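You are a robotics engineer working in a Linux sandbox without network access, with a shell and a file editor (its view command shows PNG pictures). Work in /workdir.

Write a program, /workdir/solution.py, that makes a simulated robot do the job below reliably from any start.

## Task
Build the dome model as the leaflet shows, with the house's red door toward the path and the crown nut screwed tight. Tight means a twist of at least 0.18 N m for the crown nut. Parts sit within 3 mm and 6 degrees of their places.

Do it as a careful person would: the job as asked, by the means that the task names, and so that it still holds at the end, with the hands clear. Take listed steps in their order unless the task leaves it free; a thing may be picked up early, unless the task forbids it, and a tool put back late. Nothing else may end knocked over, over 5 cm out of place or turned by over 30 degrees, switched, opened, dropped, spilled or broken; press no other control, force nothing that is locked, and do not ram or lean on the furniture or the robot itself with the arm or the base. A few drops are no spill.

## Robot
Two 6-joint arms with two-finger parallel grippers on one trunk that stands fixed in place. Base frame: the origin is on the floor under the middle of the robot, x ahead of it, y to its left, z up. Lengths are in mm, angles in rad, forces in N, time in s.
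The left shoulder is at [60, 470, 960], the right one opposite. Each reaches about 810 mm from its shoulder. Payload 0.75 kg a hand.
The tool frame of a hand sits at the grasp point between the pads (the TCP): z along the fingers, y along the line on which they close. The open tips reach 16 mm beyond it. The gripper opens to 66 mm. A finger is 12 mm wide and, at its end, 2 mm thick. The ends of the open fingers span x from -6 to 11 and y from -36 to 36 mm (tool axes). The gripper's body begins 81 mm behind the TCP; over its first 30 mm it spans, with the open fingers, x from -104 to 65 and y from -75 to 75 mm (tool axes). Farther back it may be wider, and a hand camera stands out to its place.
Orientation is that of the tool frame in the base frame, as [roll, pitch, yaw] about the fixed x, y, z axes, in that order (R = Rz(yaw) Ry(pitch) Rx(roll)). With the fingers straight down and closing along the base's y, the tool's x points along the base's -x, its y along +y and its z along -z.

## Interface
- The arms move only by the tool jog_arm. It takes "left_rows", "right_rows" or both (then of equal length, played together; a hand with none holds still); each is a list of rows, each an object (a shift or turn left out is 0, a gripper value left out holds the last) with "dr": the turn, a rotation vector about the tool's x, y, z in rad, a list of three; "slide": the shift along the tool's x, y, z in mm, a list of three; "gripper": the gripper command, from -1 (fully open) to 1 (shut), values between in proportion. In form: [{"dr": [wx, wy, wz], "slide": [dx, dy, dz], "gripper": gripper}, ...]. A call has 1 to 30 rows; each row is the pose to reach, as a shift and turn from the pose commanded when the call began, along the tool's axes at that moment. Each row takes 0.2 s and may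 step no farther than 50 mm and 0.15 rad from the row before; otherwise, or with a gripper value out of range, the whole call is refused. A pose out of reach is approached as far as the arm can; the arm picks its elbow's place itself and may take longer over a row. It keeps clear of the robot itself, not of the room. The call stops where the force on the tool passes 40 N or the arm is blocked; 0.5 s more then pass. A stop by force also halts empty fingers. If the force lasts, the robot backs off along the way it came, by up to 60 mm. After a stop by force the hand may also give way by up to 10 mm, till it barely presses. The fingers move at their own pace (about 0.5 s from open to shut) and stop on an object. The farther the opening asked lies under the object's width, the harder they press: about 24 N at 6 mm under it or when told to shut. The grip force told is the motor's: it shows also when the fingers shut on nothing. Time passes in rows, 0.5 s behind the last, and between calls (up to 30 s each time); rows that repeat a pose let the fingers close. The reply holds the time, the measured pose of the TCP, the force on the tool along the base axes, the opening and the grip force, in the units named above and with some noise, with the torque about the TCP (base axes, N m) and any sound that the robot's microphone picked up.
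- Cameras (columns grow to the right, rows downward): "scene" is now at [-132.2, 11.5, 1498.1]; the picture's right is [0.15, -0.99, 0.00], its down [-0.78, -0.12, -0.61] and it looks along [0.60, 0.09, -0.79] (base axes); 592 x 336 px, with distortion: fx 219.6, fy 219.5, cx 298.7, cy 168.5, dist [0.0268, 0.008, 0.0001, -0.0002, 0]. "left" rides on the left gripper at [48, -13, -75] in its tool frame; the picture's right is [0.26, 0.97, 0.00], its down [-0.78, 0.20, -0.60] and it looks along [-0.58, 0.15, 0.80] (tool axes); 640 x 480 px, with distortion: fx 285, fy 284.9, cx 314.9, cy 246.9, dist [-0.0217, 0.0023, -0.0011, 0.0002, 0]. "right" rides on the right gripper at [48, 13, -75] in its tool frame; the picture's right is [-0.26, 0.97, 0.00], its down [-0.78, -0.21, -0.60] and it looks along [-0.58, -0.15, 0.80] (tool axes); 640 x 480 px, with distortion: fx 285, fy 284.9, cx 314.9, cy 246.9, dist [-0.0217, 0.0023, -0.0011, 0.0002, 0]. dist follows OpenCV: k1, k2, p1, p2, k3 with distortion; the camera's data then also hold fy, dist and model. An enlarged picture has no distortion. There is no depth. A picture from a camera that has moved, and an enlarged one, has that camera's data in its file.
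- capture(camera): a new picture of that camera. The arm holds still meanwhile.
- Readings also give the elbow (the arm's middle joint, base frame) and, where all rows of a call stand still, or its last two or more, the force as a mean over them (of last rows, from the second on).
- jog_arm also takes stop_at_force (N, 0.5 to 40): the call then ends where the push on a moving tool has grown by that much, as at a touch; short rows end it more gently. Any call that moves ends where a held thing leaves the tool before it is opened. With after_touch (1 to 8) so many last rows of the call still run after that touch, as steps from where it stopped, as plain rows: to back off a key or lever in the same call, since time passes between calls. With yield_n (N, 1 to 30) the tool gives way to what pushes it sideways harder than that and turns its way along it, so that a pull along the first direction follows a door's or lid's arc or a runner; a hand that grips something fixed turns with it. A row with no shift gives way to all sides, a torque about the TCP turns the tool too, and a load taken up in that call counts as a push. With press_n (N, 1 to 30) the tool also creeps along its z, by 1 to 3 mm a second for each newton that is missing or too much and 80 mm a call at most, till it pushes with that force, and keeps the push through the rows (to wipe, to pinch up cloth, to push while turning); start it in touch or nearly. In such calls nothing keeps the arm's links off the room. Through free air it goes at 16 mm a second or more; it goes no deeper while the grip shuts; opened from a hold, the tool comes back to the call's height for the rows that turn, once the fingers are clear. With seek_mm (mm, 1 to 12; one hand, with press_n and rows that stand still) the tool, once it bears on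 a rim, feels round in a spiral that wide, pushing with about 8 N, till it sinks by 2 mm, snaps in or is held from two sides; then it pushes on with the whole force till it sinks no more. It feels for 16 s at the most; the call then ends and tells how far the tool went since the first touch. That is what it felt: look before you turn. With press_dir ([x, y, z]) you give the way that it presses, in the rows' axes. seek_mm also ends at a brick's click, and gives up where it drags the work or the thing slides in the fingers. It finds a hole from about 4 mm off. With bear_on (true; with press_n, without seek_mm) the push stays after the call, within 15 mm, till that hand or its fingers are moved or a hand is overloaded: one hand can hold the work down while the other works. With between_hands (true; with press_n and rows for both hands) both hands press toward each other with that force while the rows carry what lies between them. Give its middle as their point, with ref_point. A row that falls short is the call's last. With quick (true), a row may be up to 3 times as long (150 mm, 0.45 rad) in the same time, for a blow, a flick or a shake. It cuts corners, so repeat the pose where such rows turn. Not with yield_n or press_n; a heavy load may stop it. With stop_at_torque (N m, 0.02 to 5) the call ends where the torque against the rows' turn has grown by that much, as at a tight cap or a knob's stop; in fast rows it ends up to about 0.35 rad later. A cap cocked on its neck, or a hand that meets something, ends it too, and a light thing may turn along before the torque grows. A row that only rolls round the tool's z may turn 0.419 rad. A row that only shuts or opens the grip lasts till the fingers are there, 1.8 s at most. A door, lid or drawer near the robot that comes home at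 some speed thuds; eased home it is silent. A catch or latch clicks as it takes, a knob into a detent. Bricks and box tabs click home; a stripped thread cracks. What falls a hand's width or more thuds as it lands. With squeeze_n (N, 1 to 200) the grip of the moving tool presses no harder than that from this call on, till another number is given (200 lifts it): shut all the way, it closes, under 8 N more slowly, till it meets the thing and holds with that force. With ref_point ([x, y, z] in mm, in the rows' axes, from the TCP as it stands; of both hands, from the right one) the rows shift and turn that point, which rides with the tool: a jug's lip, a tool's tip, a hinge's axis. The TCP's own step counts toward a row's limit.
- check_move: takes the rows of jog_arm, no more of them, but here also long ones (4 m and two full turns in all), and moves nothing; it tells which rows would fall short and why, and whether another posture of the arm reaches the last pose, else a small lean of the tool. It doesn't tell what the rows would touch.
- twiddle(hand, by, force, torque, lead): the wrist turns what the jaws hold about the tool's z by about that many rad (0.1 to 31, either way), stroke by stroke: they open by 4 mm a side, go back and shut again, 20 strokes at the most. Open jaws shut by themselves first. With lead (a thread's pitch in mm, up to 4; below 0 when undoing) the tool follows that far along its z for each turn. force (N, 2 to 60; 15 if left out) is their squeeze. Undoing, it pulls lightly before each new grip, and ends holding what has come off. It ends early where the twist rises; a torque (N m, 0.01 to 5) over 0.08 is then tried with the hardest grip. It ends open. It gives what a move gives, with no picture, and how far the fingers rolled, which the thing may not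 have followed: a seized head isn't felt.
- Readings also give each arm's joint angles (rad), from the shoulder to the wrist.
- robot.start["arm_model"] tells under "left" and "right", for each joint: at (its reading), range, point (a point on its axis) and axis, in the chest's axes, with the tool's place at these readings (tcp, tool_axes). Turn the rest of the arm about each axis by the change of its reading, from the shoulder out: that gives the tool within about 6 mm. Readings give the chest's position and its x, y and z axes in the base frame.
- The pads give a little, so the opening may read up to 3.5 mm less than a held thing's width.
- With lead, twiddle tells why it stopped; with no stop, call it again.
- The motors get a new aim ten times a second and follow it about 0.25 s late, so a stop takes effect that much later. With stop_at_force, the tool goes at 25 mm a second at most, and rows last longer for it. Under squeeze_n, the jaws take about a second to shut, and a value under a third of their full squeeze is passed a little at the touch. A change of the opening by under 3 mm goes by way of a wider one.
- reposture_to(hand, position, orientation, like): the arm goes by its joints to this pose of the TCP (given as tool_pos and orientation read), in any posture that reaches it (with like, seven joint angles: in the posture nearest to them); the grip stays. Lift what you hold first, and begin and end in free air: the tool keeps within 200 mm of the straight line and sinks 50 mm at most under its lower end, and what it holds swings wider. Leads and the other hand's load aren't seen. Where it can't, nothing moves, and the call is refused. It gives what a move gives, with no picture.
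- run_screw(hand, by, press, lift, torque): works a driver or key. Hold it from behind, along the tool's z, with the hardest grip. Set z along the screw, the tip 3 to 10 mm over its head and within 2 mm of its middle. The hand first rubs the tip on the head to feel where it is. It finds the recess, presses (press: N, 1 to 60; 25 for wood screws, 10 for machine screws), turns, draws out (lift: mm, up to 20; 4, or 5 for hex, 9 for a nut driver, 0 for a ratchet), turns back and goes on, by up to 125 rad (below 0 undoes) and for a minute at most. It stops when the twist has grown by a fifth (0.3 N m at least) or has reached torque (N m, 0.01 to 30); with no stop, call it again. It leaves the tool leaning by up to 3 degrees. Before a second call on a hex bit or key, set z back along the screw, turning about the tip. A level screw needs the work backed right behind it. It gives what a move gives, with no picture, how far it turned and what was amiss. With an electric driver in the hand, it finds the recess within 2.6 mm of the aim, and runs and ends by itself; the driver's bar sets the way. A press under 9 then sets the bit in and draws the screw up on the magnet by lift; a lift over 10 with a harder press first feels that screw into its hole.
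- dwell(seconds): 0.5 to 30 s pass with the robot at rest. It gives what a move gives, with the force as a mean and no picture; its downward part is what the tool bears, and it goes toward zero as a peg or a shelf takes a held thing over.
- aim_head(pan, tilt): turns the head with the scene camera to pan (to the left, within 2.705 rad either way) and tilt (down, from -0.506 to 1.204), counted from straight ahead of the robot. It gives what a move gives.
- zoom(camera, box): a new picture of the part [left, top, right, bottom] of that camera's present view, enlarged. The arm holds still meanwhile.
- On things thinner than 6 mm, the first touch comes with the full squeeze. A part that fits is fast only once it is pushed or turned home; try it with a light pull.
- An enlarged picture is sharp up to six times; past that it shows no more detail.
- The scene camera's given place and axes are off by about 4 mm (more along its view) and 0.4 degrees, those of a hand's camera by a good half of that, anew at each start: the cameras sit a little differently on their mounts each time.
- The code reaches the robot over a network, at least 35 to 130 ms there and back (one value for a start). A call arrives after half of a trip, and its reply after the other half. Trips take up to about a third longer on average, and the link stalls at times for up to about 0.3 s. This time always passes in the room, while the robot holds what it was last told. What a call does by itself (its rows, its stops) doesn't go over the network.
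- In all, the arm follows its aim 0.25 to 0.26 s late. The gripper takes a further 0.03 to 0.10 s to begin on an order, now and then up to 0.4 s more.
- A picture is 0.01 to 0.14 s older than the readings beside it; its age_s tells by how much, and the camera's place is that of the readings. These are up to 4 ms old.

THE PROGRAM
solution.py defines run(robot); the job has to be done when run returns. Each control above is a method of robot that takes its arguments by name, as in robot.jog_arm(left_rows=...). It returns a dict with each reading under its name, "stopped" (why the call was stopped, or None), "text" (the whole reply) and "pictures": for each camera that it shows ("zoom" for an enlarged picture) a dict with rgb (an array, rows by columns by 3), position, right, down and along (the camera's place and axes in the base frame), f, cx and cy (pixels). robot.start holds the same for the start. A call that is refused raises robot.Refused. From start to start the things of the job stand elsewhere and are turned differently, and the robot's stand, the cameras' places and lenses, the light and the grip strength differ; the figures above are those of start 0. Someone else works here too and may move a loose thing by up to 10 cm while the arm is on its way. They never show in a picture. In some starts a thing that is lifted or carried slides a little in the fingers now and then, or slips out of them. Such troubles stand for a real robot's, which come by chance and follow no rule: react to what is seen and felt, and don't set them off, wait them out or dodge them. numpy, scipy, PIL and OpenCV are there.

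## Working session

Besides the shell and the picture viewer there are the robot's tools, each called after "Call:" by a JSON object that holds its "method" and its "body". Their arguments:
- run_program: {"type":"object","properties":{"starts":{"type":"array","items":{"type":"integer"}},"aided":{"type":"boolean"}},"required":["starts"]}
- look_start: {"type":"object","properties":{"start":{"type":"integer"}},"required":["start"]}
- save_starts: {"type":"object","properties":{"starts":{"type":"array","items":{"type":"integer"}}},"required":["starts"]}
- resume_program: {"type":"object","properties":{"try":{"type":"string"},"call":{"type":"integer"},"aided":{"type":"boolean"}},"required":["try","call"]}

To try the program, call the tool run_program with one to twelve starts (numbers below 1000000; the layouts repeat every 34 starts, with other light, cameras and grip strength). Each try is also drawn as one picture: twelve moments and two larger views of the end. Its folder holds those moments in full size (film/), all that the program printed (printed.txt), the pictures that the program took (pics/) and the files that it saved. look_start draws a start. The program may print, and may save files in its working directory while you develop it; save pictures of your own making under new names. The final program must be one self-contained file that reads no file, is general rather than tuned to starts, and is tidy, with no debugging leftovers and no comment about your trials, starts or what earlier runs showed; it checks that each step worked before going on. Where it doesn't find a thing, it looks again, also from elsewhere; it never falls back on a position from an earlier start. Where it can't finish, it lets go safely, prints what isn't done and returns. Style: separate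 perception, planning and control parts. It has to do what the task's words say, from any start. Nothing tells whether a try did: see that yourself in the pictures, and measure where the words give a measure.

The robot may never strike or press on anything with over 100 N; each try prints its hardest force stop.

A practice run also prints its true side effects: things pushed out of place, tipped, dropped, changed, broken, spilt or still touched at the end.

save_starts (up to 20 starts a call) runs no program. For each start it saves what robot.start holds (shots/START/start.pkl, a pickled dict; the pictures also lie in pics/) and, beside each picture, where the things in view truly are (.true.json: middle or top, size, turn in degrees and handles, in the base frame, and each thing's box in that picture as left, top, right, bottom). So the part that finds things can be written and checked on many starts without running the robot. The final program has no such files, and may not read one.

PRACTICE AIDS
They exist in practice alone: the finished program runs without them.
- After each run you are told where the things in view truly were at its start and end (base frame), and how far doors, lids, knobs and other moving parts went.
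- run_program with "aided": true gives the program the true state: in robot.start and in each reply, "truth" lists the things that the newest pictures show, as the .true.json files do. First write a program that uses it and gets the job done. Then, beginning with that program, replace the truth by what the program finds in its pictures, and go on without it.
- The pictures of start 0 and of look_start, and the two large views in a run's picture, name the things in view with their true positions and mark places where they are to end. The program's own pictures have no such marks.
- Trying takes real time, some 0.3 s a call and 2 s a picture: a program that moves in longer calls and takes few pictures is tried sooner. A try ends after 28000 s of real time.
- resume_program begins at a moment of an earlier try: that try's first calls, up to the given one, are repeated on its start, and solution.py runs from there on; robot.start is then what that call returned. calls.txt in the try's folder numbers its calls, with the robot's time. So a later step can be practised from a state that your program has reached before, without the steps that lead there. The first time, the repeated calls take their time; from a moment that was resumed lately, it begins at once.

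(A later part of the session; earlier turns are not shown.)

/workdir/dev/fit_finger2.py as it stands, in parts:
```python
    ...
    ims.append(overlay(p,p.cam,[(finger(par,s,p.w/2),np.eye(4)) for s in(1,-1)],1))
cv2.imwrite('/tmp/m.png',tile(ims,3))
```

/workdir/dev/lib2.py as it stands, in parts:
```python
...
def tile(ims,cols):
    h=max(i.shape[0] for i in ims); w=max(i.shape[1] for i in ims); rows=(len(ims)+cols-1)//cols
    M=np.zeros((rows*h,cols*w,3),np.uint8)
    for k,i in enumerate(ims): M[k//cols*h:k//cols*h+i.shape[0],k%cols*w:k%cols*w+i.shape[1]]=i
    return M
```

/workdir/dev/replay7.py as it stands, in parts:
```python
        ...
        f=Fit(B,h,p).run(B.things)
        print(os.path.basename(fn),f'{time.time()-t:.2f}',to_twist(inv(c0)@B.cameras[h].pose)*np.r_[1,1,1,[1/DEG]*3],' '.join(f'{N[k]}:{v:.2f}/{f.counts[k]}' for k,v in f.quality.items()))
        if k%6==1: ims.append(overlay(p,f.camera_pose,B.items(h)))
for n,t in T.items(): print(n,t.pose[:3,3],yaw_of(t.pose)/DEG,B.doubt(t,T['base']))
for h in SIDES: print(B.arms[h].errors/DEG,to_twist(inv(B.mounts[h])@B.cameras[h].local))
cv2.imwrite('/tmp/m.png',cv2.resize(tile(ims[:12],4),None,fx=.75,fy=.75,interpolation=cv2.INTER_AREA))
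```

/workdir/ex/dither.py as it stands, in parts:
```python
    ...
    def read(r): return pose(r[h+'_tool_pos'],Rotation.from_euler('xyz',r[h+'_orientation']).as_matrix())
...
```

```bash
cd /workdir/dev; python3 - <<'E'
s=open('replay7.py').read()
s=s.replace("        print(os.path","        if 0: print(os.path").replace("if k%6==1:","if os.path.basename(fn)[:3] in('044','076','081','131','164','178','122','149','154'):").replace("cv2.resize(tile(ims[:12],4),None,fx=.75,fy=.75,interpolation=cv2.INTER_AREA)","tile(ims,3)")
open('/tmp/r.py','w').write(s)
E
PYTHONPATH=. python3 /tmp/r.py >/dev/null
```

```text
Traceback (most recent call last):
  File "/tmp/r.py", line 1, in <module>
    from lib2 import *
  File "/workdir/dev/lib2.py", line 2, in <module>
    for f in sorted(glob.glob('/workdir/src/*.py')): exec(compile(open(f).read(),f,'exec'))
                                                     ~~~~^^^^^^^^^^^^^^^^^^^^^^^^^^^^^^^^^^
  File "/workdir/src/a_math.py", line 10, in <module>
    import cv2
ModuleNotFoundError: No module named 'cv2'
```

View /tmp/m.png

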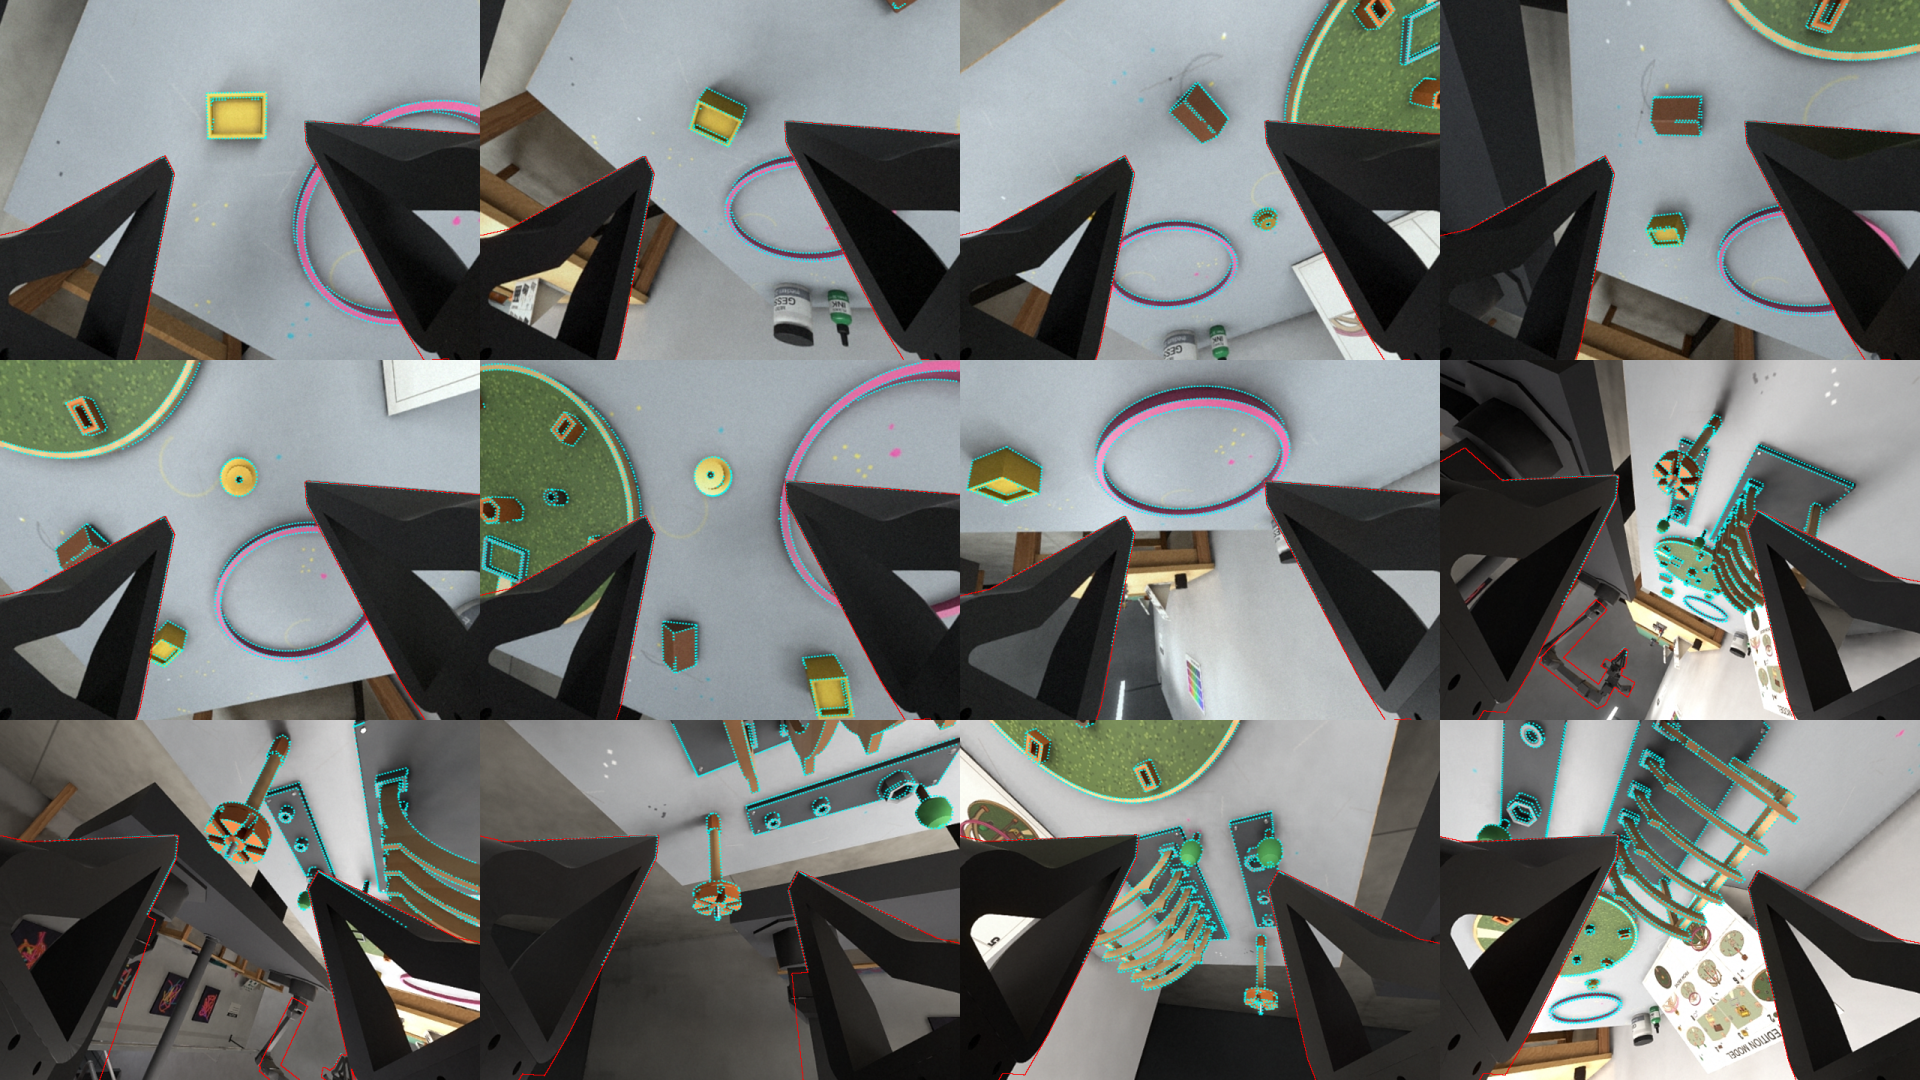

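```bash
cd /workdir/dev; cp /tmp/r.py r_tmp.py; python3 r_tmp.py >/dev/null
```

```text
(no output)
```

View /tmp/m.png

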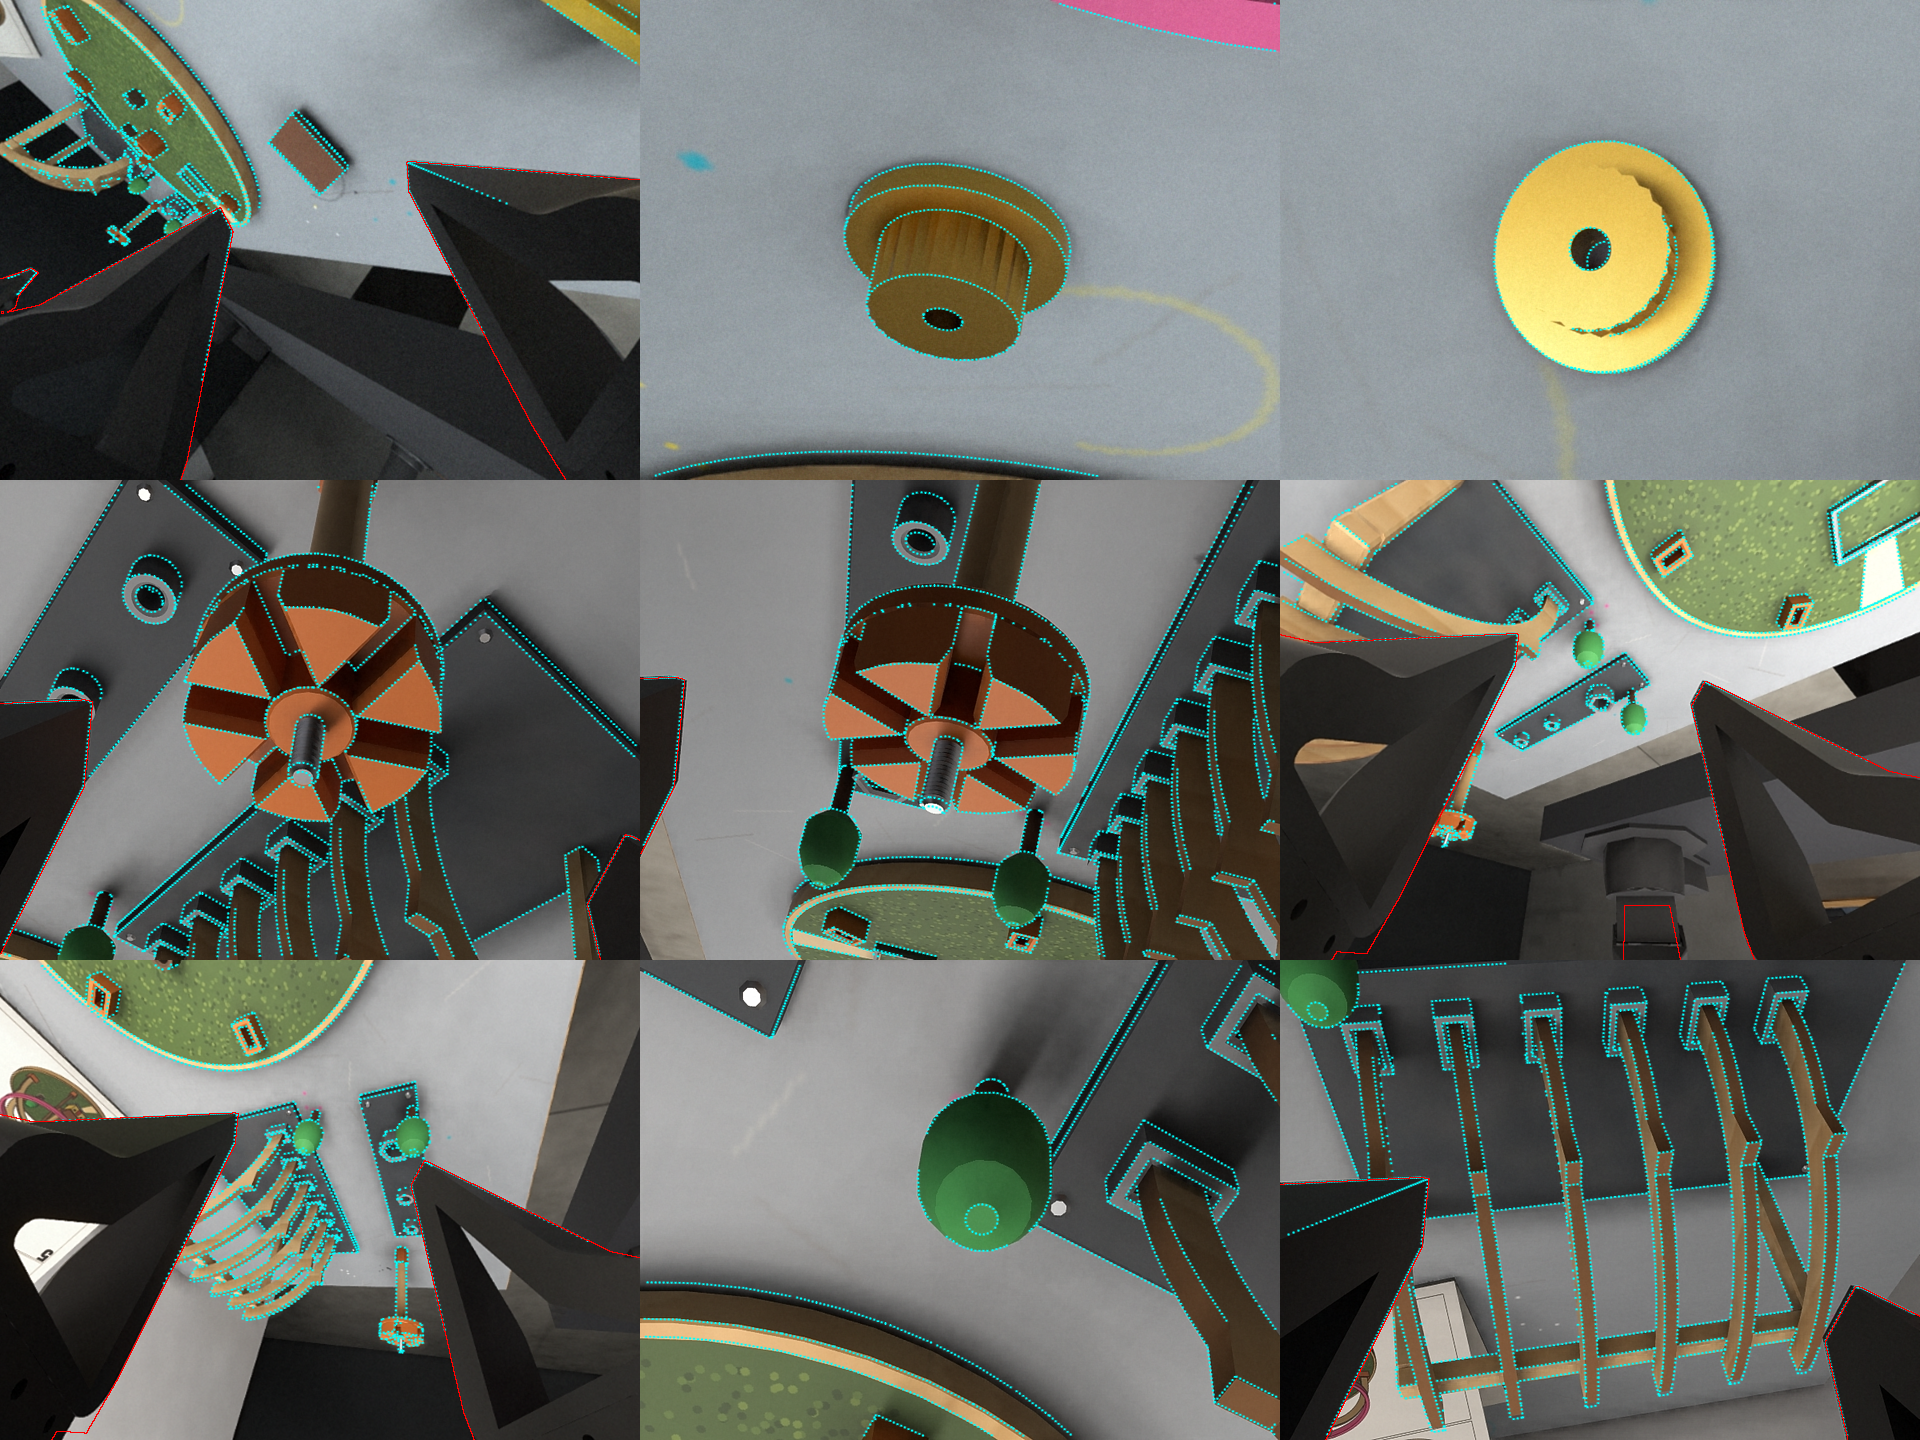

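```bash
cd /workdir && ls -la . src dev ex && wc -l src/*.py
```

```text
.:
total 68
drwxr-xr-x 10 agent agent  4096 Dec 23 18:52 .
drwxr-xr-x 22 root  root   4096 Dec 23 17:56 ..
drwxr-xr-x  2 agent agent  4096 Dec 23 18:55 __pycache__
drwxr-xr-x  2 agent agent  4096 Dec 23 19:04 dev
drwxr-xr-x  2 agent agent  4096 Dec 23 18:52 ex
drwxr-xr-x  2 agent agent  4096 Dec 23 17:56 pics
drwxr-xr-x 13 agent agent  4096 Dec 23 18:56 runs
drwxr-xr-x 22 agent agent  4096 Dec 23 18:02 shots
-rw-r--r--  1 agent agent 21552 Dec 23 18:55 solution.py
drwxr-xr-x  2 agent agent  4096 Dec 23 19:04 src
drwxr-xr-x  3 agent agent  4096 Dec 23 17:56 start0

dev:
total 116
drwxr-xr-x  2 agent agent  4096 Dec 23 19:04 .
drwxr-xr-x 10 agent agent  4096 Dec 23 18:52 ..
-rw-r--r--  1 agent agent 21701 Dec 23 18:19 base_fit.pkl
-rw-r--r--  1 agent agent  1015 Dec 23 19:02 chk_body.py
-rw-r--r--  1 agent agent  2393 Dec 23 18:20 errmodel.py
-rw-r--r--  1 agent agent  5013 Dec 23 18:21 ex_base.py
-rw-r--r--  1 agent agent  1040 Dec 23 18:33 fine.py
-rw-r--r--  1 agent agent   996 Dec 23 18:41 fine2.py
-rw-r--r--  1 agent agent  1687 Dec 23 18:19 fit_base.py
-rw-r--r--  1 agent agent   927 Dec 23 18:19 fit_base2.py
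-rw-r--r--  1 agent agent  1580 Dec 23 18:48 fit_finger.py
-rw-r--r--  1 agent agent  3005 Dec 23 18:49 fit_finger2.py
-rw-r--r--  1 agent agent  3387 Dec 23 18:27 fit_parts.py
-rw-r--r--  1 agent agent  3024 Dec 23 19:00 fit_parts2.py
-rw-r--r--  1 agent agent  1415 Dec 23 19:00 fit_strip.py
-rw-r--r--  1 agent agent   772 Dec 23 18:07 kin0.py
-rw-r--r--  1 agent agent  4193 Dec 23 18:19 lib.py
-rw-r--r--  1 agent agent  1236 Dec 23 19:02 lib2.py
-rwxr-xr-x  1 agent agent   326 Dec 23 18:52 mk.sh
-rwxr-xr-x  1 agent agent   642 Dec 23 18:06 mont.py
-rw-r--r--  1 agent agent  2032 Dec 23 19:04 r_tmp.py
-rw-r--r--  1 agent agent  2015 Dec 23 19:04 replay7.py

ex:
total 12
drwxr-xr-x  2 agent agent 4096 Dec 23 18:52 .
drwxr-xr-x 10 agent agent 4096 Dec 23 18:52 ..
-rw-r--r--  1 agent agent 1494 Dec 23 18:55 dither.py

src:
total 60
drwxr-xr-x  2 agent agent  4096 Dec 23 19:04 .
drwxr-xr-x 10 agent agent  4096 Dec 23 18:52 ..
-rw-r--r--  1 agent agent  3147 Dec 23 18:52 a_math.py
-rw-r--r--  1 agent agent  5113 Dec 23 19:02 b_mesh.py
-rw-r--r--  1 agent agent  7183 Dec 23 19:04 c_shapes.py
-rw-r--r--  1 agent agent  3151 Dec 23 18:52 d_arm.py
-rw-r--r--  1 agent agent 10412 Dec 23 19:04 e_view.py
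-rw-r--r--  1 agent agent 15779 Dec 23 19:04 f_belief.py
  124 src/a_math.py
  110 src/b_mesh.py
  156 src/c_shapes.py
   68 src/d_arm.py
  212 src/e_view.py
  359 src/f_belief.py
 1029 total
```

```bash
cd /workdir && cat src/a_math.py src/b_mesh.py src/c_shapes.py
```

```text
"""Builds the dome model: house, roof, trees, mast, ribs, hoop and crown nut.

The file has four parts: geometry (frames, shapes, the arm), perception (fitting
the shapes to pictures), planning (grasps and paths) and control (moves and the job).
Lengths are in mm, angles in rad, poses are 4 x 4 matrices in the robot's base frame.
"""
import itertools
import re

import cv2
import numpy as np
from scipy.spatial.transform import Rotation

cv2.setNumThreads(1)

# =============================================================================
# Geometry: frames
# =============================================================================

DEG = np.pi / 180
UP = np.array([0.0, 0.0, 1.0])


def norm(v):
    return float(np.linalg.norm(v))


def unit(v):
    v = np.asarray(v, float)
    return v / (np.linalg.norm(v, axis=-1, keepdims=True) + 1e-12)


def wrap(angle, period=2 * np.pi):
    return (angle + period / 2) % period - period / 2


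def skew(v):
    return np.array([[0.0, -v[2], v[1]], [v[2], 0.0, -v[0]], [-v[1], v[0], 0.0]])


def rot(w):
    """Rotation matrix of a rotation vector."""
    angle = norm(w)
    if angle < 1e-12:
        return np.eye(3)
    k = skew(np.asarray(w, float) / angle)
    return np.eye(3) + np.sin(angle) * k + (1 - np.cos(angle)) * (k @ k)


def rotvec(R):
    """Rotation vector of a rotation matrix."""
    w = 0.5 * np.array([R[2, 1] - R[1, 2], R[0, 2] - R[2, 0], R[1, 0] - R[0, 1]])
    sine, cosine = norm(w), 0.5 * (R[0, 0] + R[1, 1] + R[2, 2] - 1)
    if cosine < -0.99:
        return Rotation.from_matrix(R[:3, :3]).as_rotvec()
    return w if sine < 1e-9 else w * np.arctan2(sine, cosine) / sine


def rot_y(a):
    c, s = np.cos(a), np.sin(a)
    return np.array([[c, 0.0, s], [0.0, 1.0, 0.0], [-s, 0.0, c]])


def rot_z(a):
    c, s = np.cos(a), np.sin(a)
    return np.array([[c, -s, 0.0], [s, c, 0.0], [0.0, 0.0, 1.0]])


def pose(p=(0, 0, 0), R=None):
    T = np.eye(4)
    T[:3, 3] = p
    if R is not None:
        T[:3, :3] = R
    return T


def inv(T):
    return pose(-T[:3, :3].T @ T[:3, 3], T[:3, :3].T)


def apply(T, points):
    return np.asarray(points, float) @ T[:3, :3].T + T[:3, 3]


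def from_twist(d):
    """Pose of a shift d[:3] and a turn d[3:]."""
    return pose(d[:3], rot(d[3:]))


def to_twist(T):
    return np.concatenate([T[:3, 3], rotvec(T)])


def adjoint(T):
    """Takes a twist in the frame T to the same twist in the frame that T is given in."""
    A = np.zeros((6, 6))
    A[:3, :3] = A[3:, 3:] = T[:3, :3]
    A[:3, 3:] = skew(T[:3, 3]) @ T[:3, :3]
    return A


def shifted(T, shift):
    """The pose T, moved along the base axes."""
    return pose(T[:3, 3] + shift, T[:3, :3])


def yaw_of(T):
    return np.arctan2(T[1, 0] - T[0, 1], T[0, 0] + T[1, 1])


def lean_of(T):
    """Angle between the z axis of T and the vertical."""
    return np.arccos(np.clip(T[2, 2], -1, 1))


def heading(angle):
    return np.array([np.cos(angle), np.sin(angle), 0.0])


def turn_between(a, b):
    """The shortest rotation that takes direction a to direction b."""
    axis = np.cross(a, b)
    return rot(unit(axis) * np.arctan2(norm(axis), np.dot(a, b)))


# =============================================================================
# Geometry: shapes
# =============================================================================

# Rough colour of each material where it faces up, with the table as grey (150, 150, 150).
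COLOURS = {
    "table": (150, 150, 150), "turf": (88, 112, 66), "wood": (215, 165, 105),
    "orange": (225, 122, 58), "bark": (98, 74, 58), "steel": (142, 142, 142),
    "sand": (225, 205, 155), "leaf": (72, 145, 68), "yellow": (225, 180, 60),
    "red": (190, 45, 40), "glass": (70, 95, 120), "tile": (135, 82, 58),
    "pink": (230, 95, 135), "brass": (210, 155, 50), "plate": (62, 62, 64),
    "hole": (25, 22, 20), "robot": (38, 38, 38), "finger": (38, 38, 38),
}
MATERIALS = list(COLOURS)
PALETTE = np.array([COLOURS[m] for m in MATERIALS], float)


class Mesh:
    """Convex flat faces, counter-clockwise from outside, each of one material."""

    def __init__(self):
        self.points, self.faces, self.materials = [], [], []

    def loft(self, rings, material, bottom=False, top=False):
        """Joins rings of points by quads; material is a name, or one name for each band."""
        start, n = len(self.points), len(rings[0])
        names = [material] * (len(rings) - 1) if isinstance(material, str) else material
        for ring in rings:
            self.points.extend(np.asarray(ring, float))
        for i, name in enumerate(names):
            a, b = start + i * n, start + (i + 1) * n
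            for j in range(n):
                k = (j + 1) % n
                self.add_face([a + j, a + k, b + k, b + j], name)
        if bottom:
            self.add_face(range(start + n - 1, start - 1, -1), names[0])
        if top:
            last = start + (len(rings) - 1) * n
            self.add_face(range(last, last + n), top if isinstance(top, str) else names[-1])
        return self

    def box(self, low, high, material):
        size, at = np.subtract(high, low), np.add(high, low) / 2
        return self.loft([rectangle(size[0], size[1], z, at) for z in (low[2], high[2])], material, True, True)

    def lathe(self, profile, material, n=24, at=(0, 0), bottom=False, top=False):
        """Turns a list of (radius, height) about the vertical."""
        return self.loft([circle(r, z, n, at) for r, z in profile], material, bottom, top)

    def socket(self, outer, inner, floor, top, material, T=np.eye(4)):
        """A wall between two outlines, which are functions of the height."""
        return self.loft([apply(T, ring) for ring in (outer(floor), outer(top), inner(top), inner(floor))], material)

    def patch(self, corners, material):
        start = len(self.points)
        self.points.extend(np.asarray(corners, float))
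        self.add_face(range(start, start + len(corners)), material)
        return self

    def add_face(self, corners, material):
        self.faces.append(np.array(list(corners)))
        self.materials.append(MATERIALS.index(material))

    def done(self):
        """Works out the normals and the edges."""
        self.points, self.materials = np.array(self.points), np.array(self.materials)
        self.normals = unit([np.cross(self.points[f], self.points[np.roll(f, -1)]).sum(0) for f in self.faces])
        self.centres = np.array([self.points[f].mean(0) for f in self.faces])
        owners = {}
        for i, face in enumerate(self.faces):
            for a, b in zip(face, np.roll(face, -1)):
                owners.setdefault((min(a, b), max(a, b)), []).append(i)
        self.edges = np.array(list(owners))
        self.edge_faces = np.array([(f[0], f[-1]) for f in owners.values()])
        f, g = self.edge_faces.T
        self.sharp = ((f == g) | (self.materials[f] != self.materials[g])
                      | ((self.normals[f] * self.normals[g]).sum(1) < np.cos(32 * DEG)))
        return self


def surface_points(mesh, spacing):
    """Points all over the faces of a mesh, about so far apart."""
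    points = [mesh.points]
    for a, b in mesh.points[mesh.edges[mesh.sharp]]:
        points.append(np.linspace(a, b, int(norm(b - a) / spacing * 1.5) + 2))
    for face in mesh.faces:
        corners = mesh.points[face]
        for b, c in zip(corners[1:], corners[2:]):
            n = int(max(norm(b - corners[0]), norm(c - corners[0]), norm(c - b)) / spacing) + 1
            i, j = np.triu_indices(n + 1)
            points.append(corners[0] + np.outer(i / n, b - corners[0]) + np.outer(1 - j / n, c - corners[0]))
    points = np.concatenate(points)
    return points[np.unique(np.floor(points / spacing + 0.37), axis=0, return_index=True)[1]]


def circle(radius, z, n=24, at=(0, 0), phase=0.0):
    a = phase + np.arange(n) * 2 * np.pi / n
    return np.c_[at[0] + radius * np.cos(a), at[1] + radius * np.sin(a), np.full(n, z)]


def hexagon(across_flats, z, at=(0, 0)):
    """A hexagon with corners on the x axis."""
    return circle(across_flats / np.sqrt(3), z, 6, at)


def rectangle(length, width, z, at=(0, 0)):
    x, y = length / 2, width / 2
    return np.array([[x, -y, z], [x, y, z], [-x, y, z], [-x, -y, z]]) + [at[0], at[1], 0]

# The model's measures. Heights of the base count from the table, those of a part from its underside.
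TURF, BASE_RADIUS, PLATE = 18.0, 145.0, 9.0
FRAME_AT, TREE_AT = (-62.0, 0.0), ((33.0, 56.0), (33.0, -56.0))
RIB_RADIUS, RIB_INNER, RIB_OUTER, RIB_CENTRE = 118.0, 111.0, 125.0, 13.5
RIB_TURNS = np.arange(30, 360, 60) * DEG
RACK_PITCH = 37.0


def base_mesh():
    """The round base; its path points along -x."""
    mesh = Mesh().lathe([(BASE_RADIUS, 0), (BASE_RADIUS, TURF), (140, TURF)], "wood", 72, top="turf")
    mesh.socket(lambda z: hexagon(24.8, z), lambda z: hexagon(16.6, z), TURF, 42, "orange")
    for turn in RIB_TURNS:
        mesh.socket(lambda z: rectangle(23, 15, z), lambda z: rectangle(15, 7, z), TURF, 32, "orange",
                    pose(RIB_RADIUS * heading(turn), rot_z(turn)))
    for at in TREE_AT:
        mesh.lathe([(8, TURF), (8, 30.5), (4.3, 30.5), (4.3, TURF)], "bark", 20, at)
    mesh.socket(lambda z: rectangle(41, 53, z, FRAME_AT), lambda z: rectangle(35, 47, z, FRAME_AT), TURF, 23.5, "steel")
    z = TURF + 0.3
    return mesh.patch([[-82.5, 7.6, z], [-139, 14, z], [-139, -14, z], [-82.5, -7.6, z]], "sand").done()


def rack_mesh():
    """The rack for the ribs; their feet stand along its y axis and their tops point along +x."""
    mesh = Mesh().box((-24.8, -117, 0), (112.2, 150.7, PLATE), "plate")
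    mesh.box((91.3, -107.2, 119.5), (103.3, 107.2, 129.6), "wood")
    for y in (-102.5, 102.5):
        mesh.box((91.3, y - 4.3, PLATE), (103.3, y + 4.3, 119.5), "wood")
    for k in range(6):
        mesh.socket(lambda z: rectangle(23.5, 15.5, z), lambda z: rectangle(18.2, 10.2, z), PLATE, 20.2, "steel",
                    pose((0, (k - 2.5) * RACK_PITCH, 0)))
    return mesh.done()


def strip_mesh():
    """The holder strip before the rack."""
    mesh = Mesh().box((-24.4, -109.3, 0), (24.4, 109.3, PLATE), "plate")
    for y in (80.3, 20.3):
        mesh.lathe([(8.9, PLATE), (8.9, 20.5), (4.6, 20.5), (4.6, PLATE)], "steel", 16, (0, y))
    return mesh.socket(lambda z: hexagon(26, z), lambda z: hexagon(18, z), PLATE, 25, "steel", pose((0, -57, 0))).done()


def house_mesh():
    """The house; its door is on the side that faces -y."""
    rings = [rectangle(46, 34, 0), rectangle(46, 34, 32), rectangle(38.6, 26.6, 32), rectangle(38.6, 26.6, 24)]
    mesh = Mesh().loft(rings, "yellow", True, True)
    return mesh.done()


def roof_mesh():
    def gable(x):
        return [[x, -20, 6.5], [x, 20, 6.5], [x, 20, 11], [x, 1, 26], [x, -1, 26], [x, -20, 11]]
    mesh = Mesh().loft([gable(-25), gable(25)], "tile", True, True)
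    return mesh.loft([rectangle(38, 26, 0), rectangle(38, 26, 6.5)], "tile", True).done()


def tree_mesh():
    profile = [(4, 0), (4, 26), (9, 26), (13, 32.5), (13, 46.5), (9.3, 55.3), (3, 61)]
    return Mesh().lathe(profile, ["bark"] + ["leaf"] * 5, 20, bottom=True, top=True).done()


def mast_mesh():
    """The mast; the wedges between the slots of its hub stand over the corners of its foot."""
    def wedge(gap, z):
        half = 30 * DEG - np.arcsin(gap / 26.7)
        return np.array([[2 * gap, 0, z]] + [26.7 * heading(a) + z * UP for a in np.linspace(-half, half, 4)])
    mesh = Mesh().loft([hexagon(13, 0), hexagon(16, 3), hexagon(16, 27.5)], "orange", True, True)
    mesh.lathe([(6.9, 27.5), (6.9, 118)], "wood", 20)
    mesh.lathe([(27, 118), (27, 122)], "orange", 36, bottom=True, top=True)
    mesh.lathe([(9.5, 122), (9.5, 135)], "orange", 20, top=True)
    mesh.lathe([(3, 135), (3, 149.5), (2, 151)], "steel", 12, top=True)
    for k in range(6):
        T = pose(R=rot_z(k * 60 * DEG))
        mesh.loft([apply(T, wedge(*at)) for at in ((3.3, 122), (3.3, 131), (5.1, 135.5))], "orange", top=True)
    return mesh.done()


def rib_point(radius, angle):
    """A point in the plane of a rib, whose origin is under its foot and whose x points away from the mast."""
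    return np.array([radius * np.cos(angle) - RIB_RADIUS, 0.0, RIB_CENTRE + radius * np.sin(angle)])


def rib_mesh():
    knob, ledge = 24.3 * DEG, 34.3 * DEG
    cuts = [(np.array([-7.0, 0, 0]), np.array([7.0, 0, 0]))]
    cuts += [(rib_point(RIB_INNER, a), rib_point(RIB_OUTER, a)) for a in np.linspace(0, knob, 6)]
    cuts.append((rib_point(RIB_INNER, (knob + ledge) / 2), np.array([-3.0, 0, rib_point(RIB_OUTER, ledge)[2]])))
    cuts += [(rib_point(RIB_INNER, a), rib_point(RIB_OUTER, b))
             for a, b in np.linspace((ledge, ledge), np.arccos([10.5 / RIB_INNER, 10.5 / RIB_OUTER]), 11)]
    half = np.array([0, 3.0, 0])
    return Mesh().loft([[o - half, o + half, i + half, i - half] for i, o in cuts], "wood", True, True).done()


def hoop_mesh():
    return Mesh().lathe([(104.7, 0), (112, 0), (112, 12), (104.7, 12), (104.7, 0)], "pink", 72).done()


def nut_mesh():
    profile = [(3.3, 0), (19, 0), (19, 4), (12.9, 4), (12.9, 16), (3.3, 16), (3.3, 0)]
    return Mesh().lathe(profile, ["brass"] * 5 + ["hole"], 30).done()


class Shape:
    """A kind of thing. It looks the same after 1 / symmetry of a turn about z (0: after any turn)."""

    def __init__(self, name, mesh, material, symmetry):
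        self.name, self.mesh, self.material, self.symmetry = name, mesh, material, symmetry
        self.cloud = surface_points(mesh, 4.0)
        self.centre = (mesh.points.min(0) + mesh.points.max(0)) / 2
        self.radius = float(np.linalg.norm(mesh.points - self.centre, axis=1).max())


BASE = Shape("base", base_mesh(), "turf", 1)
RACK = Shape("rack", rack_mesh(), "plate", 1)
STRIP = Shape("strip", strip_mesh(), "plate", 1)
HOUSE = Shape("house", house_mesh(), "yellow", 1)
ROOF = Shape("roof", roof_mesh(), "tile", 2)
TREE = Shape("tree", tree_mesh(), "leaf", 0)
MAST = Shape("mast", mast_mesh(), "orange", 6)
RIB = Shape("rib", rib_mesh(), "wood", 1)
HOOP = Shape("hoop", hoop_mesh(), "pink", 0)
NUT = Shape("nut", nut_mesh(), "brass", 0)


def finger_mesh(sign):
    """One finger in the tool's frame, with its inner tip at y = 0."""
    cuts = ((-78, -15, 22, 8, 26), (-60, -15, 22, 8, 26), (-59, -27, 27, 8, 25.7), (-50, -26.4, 29, 7.2, 25.7),
            (-39, -22.3, 22, 6, 25.7), (-33.8, -20.3, 18.4, 5.5, 23.4), (15.6, -1.85, 8.75, 0.23, 1.08))
    rings = [np.array([[x1, y0, z], [x1, y1, z], [x0, y1, z], [x0, y0, z]], float) for z, x0, x1, y0, y1 in cuts]
    rings = [ring[::sign] * (1, sign, 1) for ring in rings]
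    return Mesh().loft(rings, ["robot"] * 5 + ["finger"], True, True).done()


FINGERS = {sign: finger_mesh(sign) for sign in (1, -1)}
PAD = np.array([3.5, 0.0, 12.0])

# Boxes round the rest of a hand, in the tool's frame: rails, bracket, rear camera, wrist.
HAND_BOXES = (((-24, -75, -112), (22, 75, -77)), ((-66, -22, -135), (28, 22, -88)),
              ((-107, -25, -140), (-60, 25, -88)), ((-30, -32, -215), (30, 32, -108)))


def camera_box(side):
    y = -13 if side == "left" else 13
    return (20, y - 13, -92), (63, y + 13, -61)


def boxes_mesh(boxes):
    mesh = Mesh()
    for low, high in boxes:
        mesh.box(low, high, "robot")
    return mesh.done()


HAND_MESH = boxes_mesh(HAND_BOXES)
CAMERA_MESH = {side: boxes_mesh([camera_box(side)]) for side in ("left", "right")}
LINK_MESH = boxes_mesh([((-28, -34, -20), (28, 34, 320))])
```

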